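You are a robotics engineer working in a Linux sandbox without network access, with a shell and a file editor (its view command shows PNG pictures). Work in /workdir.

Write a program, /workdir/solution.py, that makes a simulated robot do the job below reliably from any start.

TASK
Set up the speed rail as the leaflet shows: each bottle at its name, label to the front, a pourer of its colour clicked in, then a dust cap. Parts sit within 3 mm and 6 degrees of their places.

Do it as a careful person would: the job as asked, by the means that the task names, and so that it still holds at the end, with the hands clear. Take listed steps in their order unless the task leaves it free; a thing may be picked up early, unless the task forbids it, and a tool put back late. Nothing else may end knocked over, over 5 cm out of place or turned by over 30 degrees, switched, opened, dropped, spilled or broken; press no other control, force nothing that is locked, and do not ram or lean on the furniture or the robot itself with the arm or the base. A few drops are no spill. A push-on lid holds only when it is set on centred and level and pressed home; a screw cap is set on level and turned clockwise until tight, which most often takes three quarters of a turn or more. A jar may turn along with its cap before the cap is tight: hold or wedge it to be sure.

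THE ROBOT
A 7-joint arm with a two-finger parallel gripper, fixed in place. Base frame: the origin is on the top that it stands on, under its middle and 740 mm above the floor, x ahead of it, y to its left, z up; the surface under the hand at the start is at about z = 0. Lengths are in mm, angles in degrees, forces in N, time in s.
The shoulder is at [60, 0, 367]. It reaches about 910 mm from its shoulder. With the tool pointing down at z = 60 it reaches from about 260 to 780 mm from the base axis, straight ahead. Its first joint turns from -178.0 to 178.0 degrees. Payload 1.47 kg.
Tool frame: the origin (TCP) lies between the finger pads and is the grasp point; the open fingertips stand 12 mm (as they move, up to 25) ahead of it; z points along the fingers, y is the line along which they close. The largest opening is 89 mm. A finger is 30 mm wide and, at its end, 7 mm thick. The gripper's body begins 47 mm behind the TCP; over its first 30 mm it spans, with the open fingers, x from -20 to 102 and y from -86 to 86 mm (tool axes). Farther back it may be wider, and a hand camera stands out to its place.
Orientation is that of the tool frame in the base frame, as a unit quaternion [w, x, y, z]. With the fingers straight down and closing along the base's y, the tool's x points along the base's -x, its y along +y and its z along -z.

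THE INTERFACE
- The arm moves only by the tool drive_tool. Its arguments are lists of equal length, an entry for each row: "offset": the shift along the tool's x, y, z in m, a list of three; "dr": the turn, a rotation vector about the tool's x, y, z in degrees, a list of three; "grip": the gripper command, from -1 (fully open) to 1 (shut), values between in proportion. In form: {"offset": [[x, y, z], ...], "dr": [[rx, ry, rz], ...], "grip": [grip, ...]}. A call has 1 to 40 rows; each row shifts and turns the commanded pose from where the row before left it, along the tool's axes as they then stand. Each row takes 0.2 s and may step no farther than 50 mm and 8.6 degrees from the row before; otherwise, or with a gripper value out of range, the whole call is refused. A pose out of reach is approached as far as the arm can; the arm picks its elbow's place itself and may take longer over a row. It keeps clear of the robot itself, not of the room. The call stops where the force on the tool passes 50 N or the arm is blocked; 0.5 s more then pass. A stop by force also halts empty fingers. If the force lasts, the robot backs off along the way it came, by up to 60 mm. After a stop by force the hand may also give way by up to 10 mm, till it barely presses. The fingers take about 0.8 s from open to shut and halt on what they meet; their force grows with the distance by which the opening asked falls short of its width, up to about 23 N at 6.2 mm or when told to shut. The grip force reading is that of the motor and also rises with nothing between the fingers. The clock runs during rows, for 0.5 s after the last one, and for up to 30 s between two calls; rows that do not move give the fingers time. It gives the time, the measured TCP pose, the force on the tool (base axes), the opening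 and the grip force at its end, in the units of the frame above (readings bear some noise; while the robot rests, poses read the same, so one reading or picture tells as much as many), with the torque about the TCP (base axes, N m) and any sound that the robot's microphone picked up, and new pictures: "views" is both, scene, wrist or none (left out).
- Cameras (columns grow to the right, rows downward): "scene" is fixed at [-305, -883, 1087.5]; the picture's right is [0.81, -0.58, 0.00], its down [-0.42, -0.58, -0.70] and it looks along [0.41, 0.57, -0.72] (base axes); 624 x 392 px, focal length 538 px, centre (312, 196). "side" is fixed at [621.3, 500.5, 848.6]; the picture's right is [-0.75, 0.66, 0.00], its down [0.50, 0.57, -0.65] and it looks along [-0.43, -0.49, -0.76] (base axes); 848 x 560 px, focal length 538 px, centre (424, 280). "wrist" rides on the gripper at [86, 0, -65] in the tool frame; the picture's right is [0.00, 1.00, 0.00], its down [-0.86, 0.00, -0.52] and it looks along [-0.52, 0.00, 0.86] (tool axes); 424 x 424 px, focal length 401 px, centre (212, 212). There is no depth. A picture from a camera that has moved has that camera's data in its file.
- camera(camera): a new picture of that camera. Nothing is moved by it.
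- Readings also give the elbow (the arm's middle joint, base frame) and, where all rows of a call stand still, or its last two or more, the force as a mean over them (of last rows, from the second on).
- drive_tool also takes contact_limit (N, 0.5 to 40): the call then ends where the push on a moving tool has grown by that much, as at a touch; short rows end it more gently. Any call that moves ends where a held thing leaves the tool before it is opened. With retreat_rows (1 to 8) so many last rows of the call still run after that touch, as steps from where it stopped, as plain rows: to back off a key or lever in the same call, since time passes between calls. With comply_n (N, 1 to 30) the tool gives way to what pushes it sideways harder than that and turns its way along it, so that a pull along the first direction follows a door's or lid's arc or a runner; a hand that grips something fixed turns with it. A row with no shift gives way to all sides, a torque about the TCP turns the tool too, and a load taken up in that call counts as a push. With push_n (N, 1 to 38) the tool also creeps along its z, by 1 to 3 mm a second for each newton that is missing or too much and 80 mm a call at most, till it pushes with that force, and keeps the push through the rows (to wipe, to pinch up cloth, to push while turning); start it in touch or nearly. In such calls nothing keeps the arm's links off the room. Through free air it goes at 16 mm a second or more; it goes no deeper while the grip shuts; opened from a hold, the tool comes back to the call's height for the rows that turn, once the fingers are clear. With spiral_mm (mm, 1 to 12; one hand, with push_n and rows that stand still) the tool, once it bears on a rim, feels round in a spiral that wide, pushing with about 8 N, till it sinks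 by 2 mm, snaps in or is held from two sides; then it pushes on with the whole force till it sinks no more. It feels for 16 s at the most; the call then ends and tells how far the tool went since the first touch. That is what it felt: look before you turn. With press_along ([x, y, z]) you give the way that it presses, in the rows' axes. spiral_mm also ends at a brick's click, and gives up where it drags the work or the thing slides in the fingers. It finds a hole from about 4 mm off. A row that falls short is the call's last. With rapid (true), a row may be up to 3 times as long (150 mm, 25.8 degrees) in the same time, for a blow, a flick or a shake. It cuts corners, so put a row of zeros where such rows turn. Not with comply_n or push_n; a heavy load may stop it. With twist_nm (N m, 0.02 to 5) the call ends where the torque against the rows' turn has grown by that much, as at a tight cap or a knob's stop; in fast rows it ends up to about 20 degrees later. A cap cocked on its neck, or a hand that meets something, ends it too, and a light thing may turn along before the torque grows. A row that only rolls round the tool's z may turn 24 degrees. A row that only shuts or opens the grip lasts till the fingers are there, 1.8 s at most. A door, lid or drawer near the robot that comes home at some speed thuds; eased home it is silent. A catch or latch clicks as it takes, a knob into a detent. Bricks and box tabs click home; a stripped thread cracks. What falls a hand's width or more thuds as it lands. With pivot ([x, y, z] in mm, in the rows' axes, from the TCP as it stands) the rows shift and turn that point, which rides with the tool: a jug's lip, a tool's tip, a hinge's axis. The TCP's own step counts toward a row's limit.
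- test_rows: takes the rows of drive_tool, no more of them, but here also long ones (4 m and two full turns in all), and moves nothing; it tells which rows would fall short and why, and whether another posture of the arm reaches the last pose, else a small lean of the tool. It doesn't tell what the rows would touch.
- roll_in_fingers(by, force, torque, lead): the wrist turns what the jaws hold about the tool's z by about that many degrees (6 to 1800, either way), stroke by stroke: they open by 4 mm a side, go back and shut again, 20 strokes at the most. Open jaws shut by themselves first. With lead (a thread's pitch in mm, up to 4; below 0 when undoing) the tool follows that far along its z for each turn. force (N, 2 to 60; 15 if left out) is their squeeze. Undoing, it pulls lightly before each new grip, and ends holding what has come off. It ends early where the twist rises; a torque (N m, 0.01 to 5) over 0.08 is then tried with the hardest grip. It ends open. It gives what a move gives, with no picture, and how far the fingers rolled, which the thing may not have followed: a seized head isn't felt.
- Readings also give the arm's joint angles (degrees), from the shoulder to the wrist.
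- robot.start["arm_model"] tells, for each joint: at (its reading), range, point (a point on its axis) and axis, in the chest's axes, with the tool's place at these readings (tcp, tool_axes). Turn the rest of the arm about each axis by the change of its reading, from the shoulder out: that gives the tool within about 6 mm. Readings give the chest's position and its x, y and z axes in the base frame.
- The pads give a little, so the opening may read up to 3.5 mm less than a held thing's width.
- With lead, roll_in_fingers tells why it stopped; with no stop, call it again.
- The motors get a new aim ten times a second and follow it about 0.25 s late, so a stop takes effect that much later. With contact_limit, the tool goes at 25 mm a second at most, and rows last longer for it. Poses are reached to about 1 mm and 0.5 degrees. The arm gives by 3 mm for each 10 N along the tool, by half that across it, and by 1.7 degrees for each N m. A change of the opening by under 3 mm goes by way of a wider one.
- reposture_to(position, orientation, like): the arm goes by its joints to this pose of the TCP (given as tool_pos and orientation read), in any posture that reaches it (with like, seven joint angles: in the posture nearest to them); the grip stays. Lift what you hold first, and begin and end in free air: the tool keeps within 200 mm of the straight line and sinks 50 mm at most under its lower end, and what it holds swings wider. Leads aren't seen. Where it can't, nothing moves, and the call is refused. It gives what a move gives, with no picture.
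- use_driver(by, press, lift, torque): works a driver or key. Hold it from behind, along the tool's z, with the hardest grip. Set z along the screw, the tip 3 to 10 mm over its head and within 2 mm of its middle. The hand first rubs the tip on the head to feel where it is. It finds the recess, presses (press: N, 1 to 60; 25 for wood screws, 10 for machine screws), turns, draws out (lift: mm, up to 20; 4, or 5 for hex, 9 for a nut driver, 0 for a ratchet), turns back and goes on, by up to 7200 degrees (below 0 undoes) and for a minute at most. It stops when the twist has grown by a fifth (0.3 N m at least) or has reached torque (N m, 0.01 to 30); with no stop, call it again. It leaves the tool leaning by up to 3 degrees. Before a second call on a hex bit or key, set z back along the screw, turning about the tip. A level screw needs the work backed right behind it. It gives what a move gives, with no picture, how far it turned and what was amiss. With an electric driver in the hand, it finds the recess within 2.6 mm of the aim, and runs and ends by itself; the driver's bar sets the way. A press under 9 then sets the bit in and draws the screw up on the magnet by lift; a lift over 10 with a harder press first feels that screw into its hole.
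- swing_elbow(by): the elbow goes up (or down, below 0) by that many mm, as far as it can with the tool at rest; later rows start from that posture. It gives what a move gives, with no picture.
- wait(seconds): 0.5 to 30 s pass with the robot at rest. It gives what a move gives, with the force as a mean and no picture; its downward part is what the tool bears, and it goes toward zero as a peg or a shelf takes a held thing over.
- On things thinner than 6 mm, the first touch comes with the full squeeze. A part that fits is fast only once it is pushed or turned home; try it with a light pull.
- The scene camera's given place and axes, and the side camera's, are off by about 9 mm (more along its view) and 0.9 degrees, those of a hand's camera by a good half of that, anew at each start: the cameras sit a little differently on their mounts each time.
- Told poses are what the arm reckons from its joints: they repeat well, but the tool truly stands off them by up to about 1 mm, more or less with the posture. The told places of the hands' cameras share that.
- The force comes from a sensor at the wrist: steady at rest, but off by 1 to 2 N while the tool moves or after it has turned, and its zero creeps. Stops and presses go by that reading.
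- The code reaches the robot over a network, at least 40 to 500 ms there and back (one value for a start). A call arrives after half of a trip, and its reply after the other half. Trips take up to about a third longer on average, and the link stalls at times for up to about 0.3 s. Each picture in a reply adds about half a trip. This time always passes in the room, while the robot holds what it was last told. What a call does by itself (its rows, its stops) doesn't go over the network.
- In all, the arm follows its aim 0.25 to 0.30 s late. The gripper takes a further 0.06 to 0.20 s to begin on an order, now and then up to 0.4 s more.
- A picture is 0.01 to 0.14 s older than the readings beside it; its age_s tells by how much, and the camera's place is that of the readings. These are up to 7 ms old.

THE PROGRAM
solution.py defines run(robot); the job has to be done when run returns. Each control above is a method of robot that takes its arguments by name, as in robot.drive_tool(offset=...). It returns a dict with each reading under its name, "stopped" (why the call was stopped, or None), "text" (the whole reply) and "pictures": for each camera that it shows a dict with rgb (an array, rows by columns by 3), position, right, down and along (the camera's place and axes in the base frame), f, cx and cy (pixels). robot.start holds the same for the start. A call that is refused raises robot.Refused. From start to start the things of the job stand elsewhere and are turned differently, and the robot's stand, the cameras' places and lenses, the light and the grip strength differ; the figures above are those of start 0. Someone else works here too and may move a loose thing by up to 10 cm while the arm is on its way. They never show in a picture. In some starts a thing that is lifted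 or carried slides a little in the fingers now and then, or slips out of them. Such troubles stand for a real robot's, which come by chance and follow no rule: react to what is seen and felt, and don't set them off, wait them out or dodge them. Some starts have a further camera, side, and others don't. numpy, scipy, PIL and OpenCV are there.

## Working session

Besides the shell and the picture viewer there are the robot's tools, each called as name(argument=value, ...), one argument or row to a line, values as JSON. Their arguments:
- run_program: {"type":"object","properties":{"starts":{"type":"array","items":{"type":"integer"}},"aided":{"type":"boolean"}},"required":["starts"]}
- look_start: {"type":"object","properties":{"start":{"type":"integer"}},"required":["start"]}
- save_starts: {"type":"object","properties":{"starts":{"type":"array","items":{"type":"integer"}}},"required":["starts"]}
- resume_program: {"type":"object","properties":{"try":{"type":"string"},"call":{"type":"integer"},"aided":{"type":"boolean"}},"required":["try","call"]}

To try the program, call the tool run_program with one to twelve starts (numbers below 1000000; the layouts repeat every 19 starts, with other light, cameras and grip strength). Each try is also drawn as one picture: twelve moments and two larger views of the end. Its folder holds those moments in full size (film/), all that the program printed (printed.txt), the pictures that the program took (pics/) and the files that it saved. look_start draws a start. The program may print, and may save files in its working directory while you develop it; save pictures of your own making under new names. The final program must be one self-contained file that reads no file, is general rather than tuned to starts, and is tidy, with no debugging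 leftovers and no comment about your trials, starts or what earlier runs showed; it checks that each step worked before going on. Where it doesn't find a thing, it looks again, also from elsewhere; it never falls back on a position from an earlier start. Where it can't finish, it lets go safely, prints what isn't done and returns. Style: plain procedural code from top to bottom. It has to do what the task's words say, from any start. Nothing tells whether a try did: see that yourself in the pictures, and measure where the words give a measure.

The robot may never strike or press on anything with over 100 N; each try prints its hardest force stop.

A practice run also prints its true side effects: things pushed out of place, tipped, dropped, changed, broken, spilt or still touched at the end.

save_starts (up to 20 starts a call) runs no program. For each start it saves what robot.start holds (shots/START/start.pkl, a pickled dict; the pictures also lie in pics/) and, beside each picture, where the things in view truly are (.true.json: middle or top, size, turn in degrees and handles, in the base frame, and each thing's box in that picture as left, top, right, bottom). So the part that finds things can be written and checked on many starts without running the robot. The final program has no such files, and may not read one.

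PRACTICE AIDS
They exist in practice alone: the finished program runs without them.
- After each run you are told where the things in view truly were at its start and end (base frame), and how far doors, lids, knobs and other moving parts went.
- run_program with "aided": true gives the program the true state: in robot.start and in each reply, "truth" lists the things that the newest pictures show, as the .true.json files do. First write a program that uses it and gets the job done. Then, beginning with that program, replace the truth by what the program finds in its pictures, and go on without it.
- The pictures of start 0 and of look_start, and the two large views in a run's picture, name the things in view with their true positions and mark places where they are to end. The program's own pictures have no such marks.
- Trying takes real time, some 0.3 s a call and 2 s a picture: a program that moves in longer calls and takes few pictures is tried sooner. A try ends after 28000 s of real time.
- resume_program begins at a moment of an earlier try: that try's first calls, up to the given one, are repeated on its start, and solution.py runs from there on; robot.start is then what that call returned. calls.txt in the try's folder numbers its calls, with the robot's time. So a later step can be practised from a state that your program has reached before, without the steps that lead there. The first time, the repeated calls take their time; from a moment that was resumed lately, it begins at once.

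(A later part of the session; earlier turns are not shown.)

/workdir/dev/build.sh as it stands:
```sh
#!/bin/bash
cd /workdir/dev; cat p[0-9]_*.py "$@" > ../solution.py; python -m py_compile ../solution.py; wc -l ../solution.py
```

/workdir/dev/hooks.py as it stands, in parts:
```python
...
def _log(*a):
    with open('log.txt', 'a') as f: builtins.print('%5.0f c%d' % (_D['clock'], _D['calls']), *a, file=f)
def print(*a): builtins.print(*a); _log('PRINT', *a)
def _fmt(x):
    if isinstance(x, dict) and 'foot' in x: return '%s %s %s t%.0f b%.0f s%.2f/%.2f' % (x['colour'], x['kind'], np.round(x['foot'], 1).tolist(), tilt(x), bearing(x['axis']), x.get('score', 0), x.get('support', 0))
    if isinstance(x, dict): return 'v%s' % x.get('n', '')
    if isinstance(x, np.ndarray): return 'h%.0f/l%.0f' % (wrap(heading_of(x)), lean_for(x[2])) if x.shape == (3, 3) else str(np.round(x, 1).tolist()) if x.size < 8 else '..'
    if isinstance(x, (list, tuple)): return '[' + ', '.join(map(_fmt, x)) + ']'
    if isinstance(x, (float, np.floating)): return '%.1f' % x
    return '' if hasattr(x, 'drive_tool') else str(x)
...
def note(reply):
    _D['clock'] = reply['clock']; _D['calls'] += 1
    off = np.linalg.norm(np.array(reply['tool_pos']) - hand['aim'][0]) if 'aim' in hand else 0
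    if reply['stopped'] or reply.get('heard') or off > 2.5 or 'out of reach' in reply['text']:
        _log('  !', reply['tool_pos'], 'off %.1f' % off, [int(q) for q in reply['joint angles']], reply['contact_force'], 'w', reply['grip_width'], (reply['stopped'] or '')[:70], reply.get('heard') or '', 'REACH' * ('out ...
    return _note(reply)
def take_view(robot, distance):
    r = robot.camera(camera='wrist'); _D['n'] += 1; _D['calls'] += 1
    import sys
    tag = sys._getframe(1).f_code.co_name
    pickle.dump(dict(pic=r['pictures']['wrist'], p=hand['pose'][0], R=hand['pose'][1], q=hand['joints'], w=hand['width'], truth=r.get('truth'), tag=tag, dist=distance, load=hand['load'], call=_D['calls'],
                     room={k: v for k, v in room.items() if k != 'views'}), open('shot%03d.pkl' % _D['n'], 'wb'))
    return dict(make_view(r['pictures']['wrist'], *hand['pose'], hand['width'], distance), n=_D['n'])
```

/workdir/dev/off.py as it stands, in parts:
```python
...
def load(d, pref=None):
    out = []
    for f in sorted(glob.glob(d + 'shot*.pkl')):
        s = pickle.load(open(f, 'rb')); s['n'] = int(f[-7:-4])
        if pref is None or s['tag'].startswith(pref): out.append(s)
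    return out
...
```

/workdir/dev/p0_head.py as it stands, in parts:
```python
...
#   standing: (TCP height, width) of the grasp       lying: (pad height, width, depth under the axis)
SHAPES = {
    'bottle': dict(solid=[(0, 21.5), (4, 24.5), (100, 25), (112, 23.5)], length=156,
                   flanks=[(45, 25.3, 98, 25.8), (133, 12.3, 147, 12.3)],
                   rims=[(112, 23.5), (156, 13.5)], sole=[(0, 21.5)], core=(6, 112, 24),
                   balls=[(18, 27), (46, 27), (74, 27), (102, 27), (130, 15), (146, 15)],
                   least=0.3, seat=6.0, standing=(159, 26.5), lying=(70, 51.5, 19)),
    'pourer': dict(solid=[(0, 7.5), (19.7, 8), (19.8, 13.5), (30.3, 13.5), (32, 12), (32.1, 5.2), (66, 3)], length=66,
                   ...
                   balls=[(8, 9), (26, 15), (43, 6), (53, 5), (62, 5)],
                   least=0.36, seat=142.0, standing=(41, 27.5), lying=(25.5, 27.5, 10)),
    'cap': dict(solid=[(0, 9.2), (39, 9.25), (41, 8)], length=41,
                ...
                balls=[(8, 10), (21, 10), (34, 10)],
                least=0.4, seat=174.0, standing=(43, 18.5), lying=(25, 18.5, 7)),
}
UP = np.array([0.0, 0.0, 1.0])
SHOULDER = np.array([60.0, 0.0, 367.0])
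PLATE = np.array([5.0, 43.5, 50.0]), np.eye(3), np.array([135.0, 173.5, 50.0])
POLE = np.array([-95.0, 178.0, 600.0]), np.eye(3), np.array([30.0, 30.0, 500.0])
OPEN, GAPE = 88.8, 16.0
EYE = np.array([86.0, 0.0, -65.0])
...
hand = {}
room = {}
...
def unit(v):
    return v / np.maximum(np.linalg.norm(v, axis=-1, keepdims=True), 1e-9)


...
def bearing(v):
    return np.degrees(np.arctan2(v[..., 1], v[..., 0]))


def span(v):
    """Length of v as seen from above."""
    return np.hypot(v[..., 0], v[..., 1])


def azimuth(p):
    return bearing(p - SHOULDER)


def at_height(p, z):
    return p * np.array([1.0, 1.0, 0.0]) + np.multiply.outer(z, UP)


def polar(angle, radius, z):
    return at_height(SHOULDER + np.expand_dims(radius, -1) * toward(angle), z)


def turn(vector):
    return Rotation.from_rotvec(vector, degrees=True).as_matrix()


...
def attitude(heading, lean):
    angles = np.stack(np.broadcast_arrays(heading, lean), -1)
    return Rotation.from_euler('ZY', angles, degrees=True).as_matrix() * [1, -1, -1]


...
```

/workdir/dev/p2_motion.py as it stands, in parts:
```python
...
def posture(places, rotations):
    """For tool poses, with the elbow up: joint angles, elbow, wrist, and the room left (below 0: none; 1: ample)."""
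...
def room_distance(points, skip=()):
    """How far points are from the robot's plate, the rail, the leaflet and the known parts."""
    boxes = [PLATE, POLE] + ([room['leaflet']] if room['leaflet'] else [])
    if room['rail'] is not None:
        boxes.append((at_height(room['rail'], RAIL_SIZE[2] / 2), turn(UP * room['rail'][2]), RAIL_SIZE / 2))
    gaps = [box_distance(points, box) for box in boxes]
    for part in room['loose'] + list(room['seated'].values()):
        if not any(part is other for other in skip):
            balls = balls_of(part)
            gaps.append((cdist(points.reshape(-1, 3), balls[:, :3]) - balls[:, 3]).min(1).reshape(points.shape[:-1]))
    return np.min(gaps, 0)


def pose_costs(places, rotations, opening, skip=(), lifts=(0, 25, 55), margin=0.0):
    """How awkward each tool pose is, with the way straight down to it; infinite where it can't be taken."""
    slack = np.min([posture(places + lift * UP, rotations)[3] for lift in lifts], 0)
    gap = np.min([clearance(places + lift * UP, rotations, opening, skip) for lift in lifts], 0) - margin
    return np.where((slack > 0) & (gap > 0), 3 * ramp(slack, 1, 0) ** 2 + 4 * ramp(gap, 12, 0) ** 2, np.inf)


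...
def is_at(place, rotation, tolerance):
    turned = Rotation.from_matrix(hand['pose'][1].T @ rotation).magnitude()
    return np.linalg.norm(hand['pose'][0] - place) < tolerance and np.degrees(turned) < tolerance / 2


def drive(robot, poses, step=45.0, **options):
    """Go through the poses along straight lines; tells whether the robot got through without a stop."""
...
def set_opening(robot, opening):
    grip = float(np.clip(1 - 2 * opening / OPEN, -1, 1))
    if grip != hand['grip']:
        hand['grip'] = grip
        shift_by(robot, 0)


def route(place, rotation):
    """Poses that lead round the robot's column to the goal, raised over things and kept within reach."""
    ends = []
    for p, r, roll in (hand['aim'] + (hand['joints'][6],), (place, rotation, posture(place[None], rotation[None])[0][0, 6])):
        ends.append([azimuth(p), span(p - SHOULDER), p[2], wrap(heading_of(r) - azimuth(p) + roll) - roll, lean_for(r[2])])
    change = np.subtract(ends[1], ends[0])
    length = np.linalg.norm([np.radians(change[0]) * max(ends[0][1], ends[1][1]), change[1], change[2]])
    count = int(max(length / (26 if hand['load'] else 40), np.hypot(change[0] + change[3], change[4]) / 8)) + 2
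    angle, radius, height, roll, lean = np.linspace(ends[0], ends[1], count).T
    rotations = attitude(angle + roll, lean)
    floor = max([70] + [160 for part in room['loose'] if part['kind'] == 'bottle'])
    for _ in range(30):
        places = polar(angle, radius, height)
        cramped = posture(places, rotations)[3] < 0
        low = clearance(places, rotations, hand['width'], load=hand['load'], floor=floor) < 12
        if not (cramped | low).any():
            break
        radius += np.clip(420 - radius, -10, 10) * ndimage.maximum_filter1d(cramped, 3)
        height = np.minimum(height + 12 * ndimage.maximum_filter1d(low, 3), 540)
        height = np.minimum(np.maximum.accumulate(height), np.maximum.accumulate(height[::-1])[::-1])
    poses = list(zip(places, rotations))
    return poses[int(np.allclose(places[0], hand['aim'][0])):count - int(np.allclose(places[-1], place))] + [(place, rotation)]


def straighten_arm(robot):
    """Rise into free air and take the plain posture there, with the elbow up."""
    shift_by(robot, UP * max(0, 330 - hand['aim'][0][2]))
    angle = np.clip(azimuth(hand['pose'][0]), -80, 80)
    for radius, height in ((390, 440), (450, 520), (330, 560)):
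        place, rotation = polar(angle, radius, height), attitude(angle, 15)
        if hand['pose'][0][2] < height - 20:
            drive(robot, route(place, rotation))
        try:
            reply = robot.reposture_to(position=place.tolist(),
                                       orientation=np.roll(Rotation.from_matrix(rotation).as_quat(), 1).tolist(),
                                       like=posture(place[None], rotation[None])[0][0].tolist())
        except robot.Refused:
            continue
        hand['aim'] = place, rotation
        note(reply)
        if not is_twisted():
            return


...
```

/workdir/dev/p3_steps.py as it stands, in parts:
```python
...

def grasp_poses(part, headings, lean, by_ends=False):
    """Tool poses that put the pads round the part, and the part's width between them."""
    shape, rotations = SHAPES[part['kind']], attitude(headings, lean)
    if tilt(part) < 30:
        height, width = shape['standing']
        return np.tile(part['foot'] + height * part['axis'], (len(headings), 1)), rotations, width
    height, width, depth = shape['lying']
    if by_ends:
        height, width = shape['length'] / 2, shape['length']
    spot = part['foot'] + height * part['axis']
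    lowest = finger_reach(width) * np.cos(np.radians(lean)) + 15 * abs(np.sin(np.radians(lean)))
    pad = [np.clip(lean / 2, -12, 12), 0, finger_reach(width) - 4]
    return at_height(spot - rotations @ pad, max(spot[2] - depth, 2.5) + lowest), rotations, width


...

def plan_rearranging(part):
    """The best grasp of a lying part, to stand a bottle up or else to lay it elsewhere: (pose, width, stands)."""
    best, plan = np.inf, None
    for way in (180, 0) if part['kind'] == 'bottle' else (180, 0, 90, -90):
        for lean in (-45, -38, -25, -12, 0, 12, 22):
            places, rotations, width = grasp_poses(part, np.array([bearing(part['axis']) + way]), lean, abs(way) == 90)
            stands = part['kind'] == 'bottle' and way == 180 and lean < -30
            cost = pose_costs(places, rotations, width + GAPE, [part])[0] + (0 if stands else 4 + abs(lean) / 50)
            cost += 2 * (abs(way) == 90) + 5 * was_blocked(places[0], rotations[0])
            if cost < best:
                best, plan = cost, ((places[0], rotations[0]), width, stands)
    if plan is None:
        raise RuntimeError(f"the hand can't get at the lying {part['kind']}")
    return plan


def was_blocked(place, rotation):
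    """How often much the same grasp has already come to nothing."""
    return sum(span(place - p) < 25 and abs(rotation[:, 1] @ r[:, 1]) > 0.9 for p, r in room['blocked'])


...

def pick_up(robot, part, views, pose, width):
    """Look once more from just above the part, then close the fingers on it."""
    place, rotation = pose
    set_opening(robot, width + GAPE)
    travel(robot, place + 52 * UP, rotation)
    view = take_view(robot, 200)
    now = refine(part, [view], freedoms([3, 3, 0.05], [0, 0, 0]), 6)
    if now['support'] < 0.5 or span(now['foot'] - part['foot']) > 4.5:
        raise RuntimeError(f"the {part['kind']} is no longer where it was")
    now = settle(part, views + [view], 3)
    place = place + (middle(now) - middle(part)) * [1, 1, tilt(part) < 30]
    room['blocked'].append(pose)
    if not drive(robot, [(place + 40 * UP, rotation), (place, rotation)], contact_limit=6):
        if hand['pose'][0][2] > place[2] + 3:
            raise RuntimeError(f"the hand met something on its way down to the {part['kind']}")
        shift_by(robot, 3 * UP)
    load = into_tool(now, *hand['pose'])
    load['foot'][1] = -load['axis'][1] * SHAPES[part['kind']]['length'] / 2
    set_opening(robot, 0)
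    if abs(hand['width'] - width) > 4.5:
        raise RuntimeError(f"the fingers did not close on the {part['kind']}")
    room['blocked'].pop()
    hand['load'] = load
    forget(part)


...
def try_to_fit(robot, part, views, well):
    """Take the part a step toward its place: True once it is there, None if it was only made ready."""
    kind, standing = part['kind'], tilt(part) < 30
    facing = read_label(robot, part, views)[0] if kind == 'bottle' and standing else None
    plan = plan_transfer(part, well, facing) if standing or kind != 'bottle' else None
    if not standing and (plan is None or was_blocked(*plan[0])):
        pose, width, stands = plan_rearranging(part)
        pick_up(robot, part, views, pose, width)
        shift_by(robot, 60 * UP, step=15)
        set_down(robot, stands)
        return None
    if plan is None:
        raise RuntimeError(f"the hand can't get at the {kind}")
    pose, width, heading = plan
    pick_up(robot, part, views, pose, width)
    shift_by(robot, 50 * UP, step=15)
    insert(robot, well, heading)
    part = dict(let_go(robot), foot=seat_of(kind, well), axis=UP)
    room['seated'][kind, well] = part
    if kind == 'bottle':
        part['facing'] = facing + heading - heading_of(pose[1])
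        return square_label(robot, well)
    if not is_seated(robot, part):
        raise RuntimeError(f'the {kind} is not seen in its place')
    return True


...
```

run_program(
  starts=[0,1],
  aided=true,
)

```text
start 0: the program ran to its end; ended at 1086 s after 611 calls; force stops 0; side effects: none; picture: runs/011_start0/film.png
truly, at the start (base frame, mm): speed rail middle [253.0, -99.0, 21.0], turned -88.0 degrees; cola syrup bottle middle [287.0, 180.0, 78.0], turned -76.0 degrees; dust cap middle [246.0, -575.0, 33.0], turned 161.0 degrees; orange syrup bottle middle [69.0, -249.0, 78.0], turned -124.0 degrees; dust cap middle [279.0, 296.0, 33.0], turned -170.0 degrees; berry syrup bottle middle [422.0, 179.0, 78.0], turned -112.0 degrees; dust cap middle [325.0, 289.0, 33.0], turned -79.0 degrees; lime syrup bottle middle [288.0, -379.0, 78.0], turned -60.0 degrees; dust cap middle [291.0, -550.0, 33.0], turned -82.0 degrees; tonic syrup bottle middle [385.0, -367.0, 78.0], turned -89.0 degrees; dust cap middle [350.0, -542.0, 33.0], turned -82.0 degrees; lemon syrup bottle middle [120.0, 336.0, 24.0], turned 175.0 degrees; dust cap middle [384.0, 300.0, 33.0], turned -79.0 degrees; brown pourer middle [224.0, -505.0, 37.0], turned -172.0 degrees; orange pourer middle [374.0, 352.0, 37.0], turned -169.0 degrees; red pourer middle [256.0, 329.0, 37.0], turned -169.0 degrees
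truly, at the end (base frame, mm): speed rail middle [253.0, -99.0, 21.0], turned -88.0 degrees; cola syrup bottle middle [245.0, 82.0, 84.0], turned -88.0 degrees; dust cap middle [258.0, -208.0, 195.0], turned -142.0 degrees; orange syrup bottle middle [249.0, 7.0, 84.0], turned -88.0 degrees; dust cap middle [249.0, 7.0, 195.0], turned 168.0 degrees; berry syrup bottle middle [250.0, -63.0, 84.0], turned -89.0 degrees; dust cap middle [250.0, -63.0, 195.0], turned -125.0 degrees; lime syrup bottle middle [256.0, -135.0, 84.0], turned -88.0 degrees; dust cap middle [283.0, -349.0, 9.0], turned 22.0 degrees; tonic syrup bottle middle [258.0, -208.0, 84.0], turned -88.0 degrees; dust cap middle [256.0, -136.0, 195.0], turned -57.0 degrees; lemon syrup bottle middle [262.0, -279.0, 84.0], turned -89.0 degrees; dust cap middle [244.0, 82.0, 195.0], turned -119.0 degrees; brown pourer middle [245.0, 82.0, 175.0], turned -68.0 degrees; orange pourer middle [249.0, 7.0, 175.0], turned 133.0 degrees; red pourer middle [250.0, -63.0, 175.0], turned 80.0 degrees
lemon bottle: the bottle slipped out of the fingers
lime cap: the cap slipped out of the fingers
lemon cap: the hand can't get at the lying cap
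lemon cap: the hand can't get at the lying cap
lemon cap: the hand can't get at the lying cap
lemon cap: the hand can't get at the lying cap
lemon cap: the hand can't get at the lying cap
lemon cap: the hand can't get at the lying cap
lemon cap: the hand can't get at the lying cap
lemon cap: the hand can't get at the lying cap
lemon cap: the hand can't get at the lying cap
Not done: lemon cap

start 1: the program ran to its end; ended at 735 s after 437 calls; force stops 0; side effects: none; picture: runs/011_start1/film.png
truly, at the start (base frame, mm): speed rail middle [215.0, 104.0, 21.0], turned -92.0 degrees; cola syrup bottle middle [299.0, 391.0, 78.0], turned -85.0 degrees; dust cap middle [293.0, -360.0, 33.0], turned -79.0 degrees; orange syrup bottle middle [116.0, -197.0, 78.0], turned -102.0 degrees; dust cap middle [281.0, 516.0, 33.0], turned -111.0 degrees; berry syrup bottle middle [426.0, 368.0, 78.0], turned 45.0 degrees; dust cap middle [337.0, 494.0, 33.0], turned -111.0 degrees; lime syrup bottle middle [266.0, -172.0, 78.0], turned -53.0 degrees; dust cap middle [348.0, -368.0, 33.0], turned 141.0 degrees; tonic syrup bottle middle [421.0, -175.0, 78.0], turned -121.0 degrees; dust cap middle [394.0, -341.0, 33.0], turned -86.0 degrees; lemon syrup bottle middle [107.0, 327.0, 78.0], turned -158.0 degrees; dust cap middle [393.0, 473.0, 33.0], turned -111.0 degrees; brown pourer middle [283.0, -308.0, 37.0], turned -169.0 degrees; orange pourer middle [412.0, 522.0, 37.0], turned 159.0 degrees; red pourer middle [300.0, 565.0, 37.0], turned 159.0 degrees
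truly, at the end (base frame, mm): speed rail middle [215.0, 104.0, 21.0], turned -92.0 degrees; cola syrup bottle middle [222.0, 285.0, 84.0], turned -93.0 degrees; orange syrup bottle middle [218.0, 212.0, 84.0], turned -92.0 degrees; dust cap middle [219.0, 212.0, 195.0], turned -179.0 degrees; berry syrup bottle middle [217.0, 140.0, 84.0], turned -92.0 degrees; dust cap middle [216.0, 141.0, 195.0], turned -173.0 degrees; lime syrup bottle middle [214.0, 68.0, 84.0], turned -92.0 degrees; tonic syrup bottle middle [210.0, -4.0, 84.0], turned -94.0 degrees; dust cap middle [222.0, 284.0, 195.0], turned -40.0 degrees; lemon syrup bottle middle [209.0, -75.0, 84.0], turned -91.0 degrees; dust cap middle [214.0, 67.0, 195.0], turned -167.0 degrees; brown pourer middle [222.0, 285.0, 175.0], turned -111.0 degrees; orange pourer middle [218.0, 212.0, 175.0], turned 43.0 degrees; red pourer middle [217.0, 140.0, 175.0], turned 49.0 degrees; green pourer middle [214.0, 68.0, 175.0], turned -128.0 degrees; blue pourer middle [210.0, -4.0, 175.0], turned -128.0 degrees
The speed rail is set up.
```

```bash
cd /workdir; grep -n -A26 "fit_part \[, bottle, 5" runs/011_start0/log.txt | cut -c1-210; echo ...; grep -B6 -A6 "cap slipped" runs/011_start0/log.txt | cut -c1-260; echo ...; grep -A4 "fit_part \[, cap, 5" runs/011_start0/log.txt | cut -c1-250; echo; grep -h "straighten\|REACH\|blocked" runs/011*/log.txt | cut -c1-200
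```

```text
105:  390 c210 > fit_part [, bottle, 5]
106-  397 c212   ! [64.6, 370.3, 221.1] off 4.2 [45, -12, 43, 145, 12, 44, -54] [-0.4, 0.1, 0.3] w 88.4   
107-  401 c215 locate [, bottle, 5] -> [yellow bottle [115.4, 258.3, 24.5] t91 b86 s0.89/0.93, [v56, v57]]
108-  401 c215 plan_rearranging [yellow bottle [115.4, 258.3, 24.5] t91 b86 s0.89/0.93] -> [[[119.5, 325.0, 31.5], h86/l22], 51.5, False]
109-  406 c218   refine pick_up [v58] yellow bottle [115.2, 258.2, 24.5] t91 b86 s0.70/0.72 moved [-0.2, -0.1, 0.0]
110-  412 c221 > set_down [, False]
111-  421 c223   ! [182.0, 455.3, 31.6] off 6.0 [39, 42, 28, 121, 4, 26, 67] [0.5, 0.3, -3.5] w 50.0 stopped in row 17: the force on the tool changed by as much as was ask  
112-  424 c225 let_go [] -> yellow bottle [116.3, 466.1, 24.7] t90 b-9 s0.86/0.88
113-  431 c230 locate [, bottle, 5] -> [yellow bottle [116.7, 467.8, 26.0] t91 b-10 s0.87/0.83, [v59, v60]]
114-  431 c230 plan_rearranging [yellow bottle [116.7, 467.8, 26.0] t91 b-10 s0.87/0.83] -> [[[187.6, 455.2, 32.7], h170/l-38], 51.5, True]
115-  436 c233   refine pick_up [v61] yellow bottle [116.9, 467.5, 26.0] t91 b-10 s0.65/0.96 moved [0.2, -0.3, 0.0]
116-  443 c236   ! [188.0, 454.7, 92.6] off 0.4 [3, 61, 59, 117, -22, 45, -97] [0.0, 0.1, 0.0] w 0.0 stopped in row 5: the held thing left the tool; the commanded pose is   
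117-  443 c236 PRINT lemon bottle: the bottle slipped out of the fingers
118-  446 c238 > survey [, 0]
119-  448 c239 > straighten_arm []
120-  473 c258 parts [yellow bottle [110.8, 468.7, 25.3] t92 b-12 s0.93/0.75, brown pourer [224.5, -505.5, 4.5] t0 b0 s0.77/0.90, orange pourer [374.4, 351.8, 3.3] t0 b0 s0.89/0.91, red pourer [257.1, 328.6, 2.
121-  500 c262 locate [, bottle, 5] -> [yellow bottle [110.4, 469.2, 26.7] t92 b-12 s0.87/0.83, [v70, v71]]
122-  500 c262 plan_rearranging [yellow bottle [110.4, 469.2, 26.7] t92 b-12 s0.87/0.83] -> [[[180.8, 454.2, 32.5], h168/l-38], 51.5, True]
123-  505 c265   refine pick_up [v72] yellow bottle [110.6, 469.2, 26.7] t92 b-12 s0.65/1.00 moved [0.2, 0.1, 0.0]
124-  513 c268 > set_down [, True]
125-  523 c270   ! [78.9, 368.6, 70.3] off 7.3 [64, 34, 0, 127, 53, 63, 17] [0.1, 0.0, -4.2] w 49.6 stopped in row 15: the force on the tool changed by as much as was ask  
126-  525 c272 let_go [] -> yellow bottle [71.5, 368.4, 0.0] t0 b125 s0.86/0.89
127-  533 c277 locate [, bottle, 5] -> [yellow bottle [71.1, 368.5, -0.1] t0 b0 s0.91/0.85, [v73, v74]]
128-  533 c277 read_label [, yellow bottle [71.1, 368.5, -0.1] t0 b0 s0.91/0.85, [v73, v74]] -> [246.7, True]
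129-  533 c277 plan_transfer [yellow bottle [71.1, 368.5, -0.1] t0 b0 s0.91/0.85, 5, 246.7] -> [[[71.1, 368.5, 158.9], h67/l18], 26.5, 2.2]
130-  538 c280   refine pick_up [v75] yellow bottle [70.9, 368.4, -0.1] t0 b0 s0.81/0.83 moved [-0.2, -0.1, -0.0]
131-  554 c286   refine hover [v76] yellow bottle [259.2, -278.1, 53.5] t0 b-54 s0.82/0.93 moved [-0.3, 0.1, -0.4]
...
  887 c485 is_seated [, black cap [244.5, 82.0, 174.0] t0 b0 s0.37/1.00] -> True
  887 c485 > fit_part [, cap, 3]
  899 c490 locate [, cap, 3] -> [black cap [291.1, -549.7, 12.3] t0 b0 s0.93/0.96, [v124, v125]]
  899 c490 plan_transfer [black cap [291.1, -549.7, 12.3] t0 b0 s0.93/0.96, 3, None] -> [[[291.1, -549.7, 55.3], h-60/l18], 18.5, 2.2]
  903 c493   refine pick_up [v126] black cap [291.3, -549.6, 12.3] t0 b0 s0.87/0.92 moved [0.2, 0.1, 0.0]
  912 c497   ! [327.8, -367.3, 178.1] off 267.8 [-38, 22, -14, 113, 0, 62, -17] [1.0, -0.1, 1.1] w 0.0 stopped in row 11: the held thing left the tool; the commanded pose is thud 
  912 c497 PRINT lime cap: the cap slipped out of the fingers
  914 c499 > survey [, 0]
  935 c515   ! [19.9, 367.6, 519.9] off 11.5 [-65, -98, 1, 123, 106, 170, -58] [0.0, 0.4, 0.3] w 88.8   REACH
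  935 c515 > straighten_arm []
  943 c519 parts [black cap [245.7, -574.9, 12.1] t0 b0 s0.84/0.96, black cap [351.1, -544.2, 4.6] t0 b0 s0.79/0.95, black cap [291.1, -366.4, 8.7] t90 b114 s0.66/0.91]
  962 c524 locate [, cap, 3] -> [black cap [350.6, -541.7, 12.5] t0 b0 s0.93/0.97, [v135, v136]]
  962 c524 plan_transfer [black cap [350.6, -541.7, 12.5] t0 b0 s0.93/0.97, 3, None] -> [[[350.6, -541.7, 55.5], h-24/l18], 18.5, 2.2]
...
 1026 c563 > fit_part [, cap, 5]
 1033 c568 locate [, cap, 5] -> [black cap [291.7, -366.7, 9.9] t91 b114 s0.61/0.96, [v145, v146]]
 1033 c568 plan_transfer [black cap [291.7, -366.7, 9.9] t91 b114 s0.61/0.96, 5, None] -> None
 1033 c568 PRINT lemon cap: the hand can't get at the lying cap
 1039 c573 locate [, cap, 5] -> [black cap [291.9, -367.9, 10.3] t91 b114 s0.62/0.93, [v147, v148]]

  448 c239 > straighten_arm []
  644 c340 > straighten_arm []
  935 c515   ! [19.9, 367.6, 519.9] off 11.5 [-65, -98, 1, 123, 106, 170, -58] [0.0, 0.4, 0.3] w 88.8   REACH
  935 c515 > straighten_arm []
  989 c540 > straighten_arm []
    1 c2 > straighten_arm []
```

View /workdir/runs/011_start0/film.png

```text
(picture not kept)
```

```bash
cd /workdir/dev; cat > t10.py <<'E'
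from off import *
for s in load(glob.glob('/workdir/runs/%s/' % sys.argv[1])[0]):
    q, e, w, sl = posture(s['p'][None], s['R'][None])
    if int(sys.argv[2]) <= s['n'] <= int(sys.argv[3]): print(s['n'], s['tag'][:7], 'az%d r%d z%d' % (azimuth(s['p']), span(s['p'] - SHOULDER), s['p'][2]), s['q'].astype(int), q[0].astype(int), sl.round(1))
E
python t10.py 011_start0 1 24; python t10.py 011_start0 124 140; grep -m3 "" ../runs/011_start0/calls.txt | cut -c1-300; sed -n 498,519p ../runs/011_start0/calls.txt | cut -c1-100
```

```text
1 survey az-97 r369 z518 [-51 -49 -26 129 -32  71  27] [-98 -41   0 131   0  62   0] [2.1]
2 survey az-69 r370 z519 [-36 -45 -20 130 -23  67  20] [-69 -41   0 131   0  62   0] [2.1]
3 survey az-41 r369 z519 [-20 -42 -13 130 -14  64  12] [-41 -41   0 130   0  62   0] [2.1]
4 survey az-13 r369 z519 [ -4 -41  -6 130  -6  62   5] [-13 -41   0 130   0  62   0] [2.1]
5 survey az14 r369 z518 [ 10 -41   2 131   2  62  -1] [ 14 -41   0 131   0  62   0] [2.1]
6 survey az42 r369 z518 [ 26 -42  10 130  11  63  -9] [ 42 -41   0 131   0  62   0] [2.1]
7 survey az70 r369 z518 [ 41 -44  17 130  19  65 -16] [ 70 -41   0 131   0  62   0] [2.1]
8 survey az98 r369 z518 [ 57 -47  24 130  28  68 -23] [ 98 -41   0 131   0  62   0] [2.1]
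9 look_at az20 r233 z257 [ 26 -47  -5 166  -4  60 -46] [ 20 -47   0 166   0  60 -50] [1.6]
10 look_at az0 r306 z207 [  5  -8  -4 146   0  57   1] [  0  -8   0 146   0  57   0] [2.]
11 look_at az-22 r267 z296 [ -8 -52 -17 163 -11  58 -15] [-26 -49   0 163   5  57 -29] [1.6]
12 look_at az-34 r373 z207 [ -5   2 -25 134  -7  56 -26] [-30   1   0 134  -8  57 -25] [2.]
13 look_at az-52 r365 z257 [-21 -17 -30 144 -11  51  25] [-52 -14   0 144   0  50  17] [1.7]
14 look_at az-99 r297 z257 [-84 -30 -14 156  -9  53  50] [-99 -29   0 156   0  53  43] [1.8]
15 look_at az-75 r297 z259 [-55 -31 -19 156 -13  54 -32] [-75 -29   0 156   0  53 -42] [1.8]
16 pick_up az-87 r249 z211 [-60 -24 -18 158 -22  60 -28] [-78 -23   0 159 -14  58 -34] [2.]
17 hover az2 r189 z215 [-26 -37  30 163  16  69 -14] [  2 -32   0 164   0  66   0] [2.]
18 hover az2 r188 z215 [-24 -36  28 163  15  68 -13] [  3 -32   0 164   0  66   0] [2.]
19 look_at az26 r205 z243 [ 13 -51  23 168   9  65 -70] [ 35 -47   0 168  -9  65 -53] [1.5]
20 pick_up az2 r188 z216 [-24 -36  27 163  15  69 -10] [  1 -32   0 163   0  67   2] [2.1]
21 look_at az26 r206 z245 [ 13 -51  22 168   9  65 -70] [ 34 -47   0 168  -9  65 -54] [1.5]
22 look_at az34 r451 z258 [  2   2  31 126   0  52 -46] [ 33   1   0 126   0  52 -47] [1.8]
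23 look_at az18 r450 z262 [ -2   0  21 127   0  51  47] [ 18   0   0 127   0  51  47] [1.7]
24 pick_up az26 r403 z212 [ -1   8  23 125   6  61  27] [ 21   8   0 125  10  61  24] [2.2]
124 look_at az-69 r637 z192 [-51  43 -24  81  19  59  21] [-69  40   0  81   0  57  32] [2.]
125 look_at az-64 r638 z191 [-56  41 -11  81   8  58 -37] [-64  40   0  81   0  57 -32] [2.]
126 pick_up az-67 r596 z107 [-56  56 -16  67  11  75 -12] [-66  55   0  67  -2  74  -5] [1.1]
127 survey az-98 r369 z520 [-92 -41  -3 130  -4  62   3] [-97 -41   0 130   0  62   0] [2.1]
128 survey az-69 r370 z520 [-84 -42   9 130   9  63  -8] [-69 -41   0 130   0  62   0] [2.1]
129 survey az-41 r369 z519 [-78 -46  22 129  25  68 -21] [-41 -41   0 130   0  62   0] [2.1]
130 survey az-14 r370 z518 [-77 -56  32 127  44  80 -36] [-14 -41   0 131   0  62   0] [2.1]
131 survey az14 r370 z519 [-73 -71  34 125  60  99 -49] [ 14 -41   0 130   0  62   0] [2.1]
132 survey az41 r369 z519 [-69 -84  28 123  73 122 -57] [ 41 -41   0 130   0  62   0] [2.1]
133 survey az69 r369 z520 [-66 -94  16 121  85 146 -62] [ 69 -41   0 130   0  62   0] [2.1]
134 survey az98 r369 z519 [ 86 -41   7 130   7  63  -6] [ 98 -41   0 130   0  62   0] [2.1]
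135 look_at az-59 r657 z183 [-31  54 -44  72  38  67 -51] [-59  45   0  74   0  59 -32] [1.5]
136 look_at az-64 r657 z184 [-31  60 -55  71  48  72  10] [-64  45   0  74   0  60  32] [1.5]
137 pick_up az-61 r614 z108 [-33  66 -45  65  30  76 -49] [-58  56   0  66 -10  72 -29] [1.]
138 hover az-34 r236 z266 [  99   45 -130  152   20   76  -54] [-26 -29   0 153  -8  72 -24] [2.6]
139 is_seat az-34 r237 z274 [  99   46 -131  151   20   77  -55] [-26 -30   0 152  -8  74 -24] [2.6]
140 look_at az-69 r644 z189 [-61  43 -10  78   8  59 -37] [-69  42   0  78   0  59 -32] [1.8]
1 1.3 s drive_tool
2 4.4 s drive_tool
3 4.5 s camera
498 914.4 s drive_tool
499 916.1 s drive_tool
500 919.9 s drive_tool
501 920.0 s camera
502 921.8 s drive_tool
503 921.9 s camera
504 923.6 s drive_tool
505 923.8 s camera
506 926.4 s drive_tool
507 926.5 s camera
508 928.2 s drive_tool
509 928.4 s camera
510 930.1 s drive_tool
511 930.3 s camera
512 932.9 s drive_tool
513 933.0 s camera
514 934.8 s drive_tool
515 935.6 s drive_tool
516 941.3 s reposture_to
517 943.2 s drive_tool
518 943.3 s camera
519 957.0 s drive_tool
```

```bash
cd /workdir/dev; python - <<'E'
s=open('p2_motion.py').read()
a=s.index("def straighten_arm"); b=s.index("def take_view")
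s=s[:a]+'''def cross_over(robot, place, rotation):
    """Rise above everything and go by the joints to the plain posture over this pose; tells whether that worked."""
    place = at_height(place, max(place[2], CRUISE_HEIGHT))
    joints, _, _, slack = posture(place[None], rotation[None])
    if slack[0] < 0:
        return False
    if hand['aim'][0][2] < CRUISE_HEIGHT - 5:
        drive(robot, route(at_height(hand['aim'][0], CRUISE_HEIGHT), hand['aim'][1]))
    if hand['pose'][0][2] < CRUISE_HEIGHT - 30:
        return False
    try:
        reply = robot.reposture_to(position=place.tolist(), like=joints[0].tolist(),
                                   orientation=np.roll(Rotation.from_matrix(rotation).as_quat(), 1).tolist())
    except robot.Refused:
        return False
    hand['aim'] = place, rotation
    return not note(reply)['stopped']


def straighten_arm(robot):
    """Take the plain posture in the middle of the arm's range."""
    angle = np.clip(azimuth(hand['pose'][0]), -80, 80)
    for radius, height in ((390, 440), (450, 520), (330, 560)):
        place, rotation = polar(angle, radius, height), attitude(angle, 15)
        drive(robot, route(place, rotation))
        if cross_over(robot, place, rotation) and not is_twisted():
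            return


def is_twisted():
    place, rotation = hand['pose']
    return np.abs(hand['joints'] - posture(place[None], rotation[None])[0][0])[:3].max() > 35


def travel(robot, place, rotation):
    """Go to a pose in free air. The elbow drifts along straight rows, so the empty hand goes far by the joints."""
    if not hand['load'] and (span(place - hand['pose'][0]) > 160 or is_twisted()):
        if not cross_over(robot, place, rotation) and is_twisted():
            straighten_arm(robot)
    if not (is_at(place, rotation, 2) or drive(robot, route(place, rotation))):
        straighten_arm(robot)
        if not drive(robot, route(place, rotation)):
            raise RuntimeError('the arm did not get to its goal')


'''+s[b:]
s=s.replace("ndimage.maximum_filter1d(cramped, 3)","ndimage.maximum_filter1d(cramped | low & (height > 400), 3)")
s=s.replace("""    boxes = [PLATE, POLE] + ([room['leaflet']] if room['leaflet'] else [])
""","""    boxes = [PLATE, POLE]
    if room['leaflet']:
        centre, axes, _ = room['leaflet']
        behind = turn(UP * bearing(axes[:, 1]))
        boxes += [room['leaflet'], (centre + 230 * behind[:, 0], behind, np.array([100, 420, 900]))]
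""").replace("the rail, the leaflet and the known parts.","the rail, the leaflet, the unseen space behind it and the parts.")
open('p2_motion.py','w').write(s)
s=open('p0_head.py').read()
s=s.replace("OPEN, GAPE =","CRUISE_HEIGHT = 360.0\nOPEN, GAPE =")
open('p0_head.py','w').write(s)
s=open('p3_steps.py').read()
s=s.replace("def grasp_poses(part, headings, lean, by_ends=False):","def grasp_poses(part, headings, lean, hold=None):").replace("""    if by_ends:
        height, width = shape['length'] / 2, shape['length']
""","""    height, width = hold or (height, width)
""")
a=s.index("def plan_rearranging"); b=s.index("def was_blocked")
s=s[:a]+'''def plan_rearranging(part):
    """The best grasp of a lying part, to stand a bottle up or else to lay it elsewhere: (pose, width, stands)."""
    shape, options = SHAPES[part['kind']], []
    ways, skews = np.repeat([180, 0], 5), np.tile([0, -12, 12, -24, 24], 2)
    for rank, (height, width, across) in enumerate(shape['holds']):
        for lean in (-45, -38, -25, -12, 0, 12, 22):
            places, rotations, _ = grasp_poses(part, bearing(part['axis']) + across + ways + skews, lean, (height, width))
            for place, rotation, way, skew in zip(places, rotations, ways, skews):
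                stands = part['kind'] == 'bottle' and (rank, way, skew) == (0, 180, 0) and lean < -30
                cost = pose_costs(place[None], rotation[None], width + GAPE + abs(skew) / 2, [part])[0]
                cost += 5 * was_blocked(place, rotation) + (not stands) * (4 + rank + abs(skew) / 10 + abs(lean) / 50)
                options.append((cost, ((place, rotation), width, abs(skew) / 2, stands)))
    cost, plan = min(options, key=lambda option: option[0])
    if np.isinf(cost):
        raise RuntimeError(f"the hand can't get at the lying {part['kind']}")
    return plan


'''+s[b:]
s=s.replace("def pick_up(robot, part, views, pose, width):","def pick_up(robot, part, views, pose, width, wider=0.0):").replace("    set_opening(robot, width + GAPE)\n    travel(robot, place + 52","    set_opening(robot, width + GAPE + wider)\n    travel(robot, place + 52")
s=s.replace("""        pose, width, stands = plan_rearranging(part)
        pick_up(robot, part, views, pose, width)""","""        pose, width, wider, stands = plan_rearranging(part)
        pick_up(robot, part, views, pose, width, wider)""")
s=s.replace("""    load['foot'][1] = -load['axis'][1] * SHAPES[part['kind']]['length'] / 2
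""","""    if abs(load['axis'][1]) < 0.7:
        load.update(foot=load['foot'] * [1, 0, 1], axis=unit(load['axis'] * [1, 0, 1]))
""")
open('p3_steps.py','w').write(s)
s=open('p0_head.py').read()
s=s.replace("lying=(70, 51.5, 19)),","lying=(70, 51, 21),\n                   holds=[(70, 51, 0), (48, 51, 0), (88, 51, 0)]),").replace("lying=(25.5, 27.5, 10)),","lying=(25.5, 27.5, 10),\n                   holds=[(25.5, 27.5, 0), (33, 66, 90), (54, 9, 0)]),").replace("lying=(25, 18.5, 7)),","lying=(25, 18.5, 7),\n                holds=[(20, 18.5, 0), (20.5, 41, 90), (5, 18.5, 0), (36, 18.5, 0)]),")
s=s.replace("SHAPES = {","#   holds: (pad height, width, turn of the hand) of the grasps that will do to shift it while it lies\nSHAPES = {")
open('p0_head.py','w').write(s)
s=open('hooks.py').read()
s+='''_cross = cross_over
def cross_over(robot, place, rotation):
    q = hand['joints']; r = _cross(robot, place, rotation)
    if not r or is_twisted(): _log('  CROSS', r, _fmt([q, place, rotation, hand['joints']]))
    return r
'''
open('hooks.py','w').write(s)
E
cat > chk.py <<'E'
from off import *
# end state from the truth stored with the shots, and things that moved without being handled
for d in sorted(glob.glob('/workdir/runs/%s*/' % sys.argv[1])):
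    sh = load(d); L = open(d + 'log.txt').read().splitlines(); print(d[14:], L[-1][:110], '| turns', sum('plan_transfer' in l and ' bottle ' in l for l in L) - 6, 'spiral', sum('spiral' in l.lower() for l in L), 'straighten', sum('straighten' in l for l in L), 'cross', sum('CROSS' in l for l in L), 'reach', sum('REACH' in l or 'blocked' in l for l in L))
    last = {}
    for s in sh:
        for t in s['truth'] or []:
            c = np.array(t['centre']); n = t['name']
            if n in last and 'cap' not in n and span(c - last[n]) > 8 and span(c - s['p']) > 30 and abs(c[2] - last[n][2]) < 3: print('   MOVED', n, last[n], c, s['n'])
            last[n] = c
E
./build.sh hooks.py
```

```text
1293 ../solution.py
```

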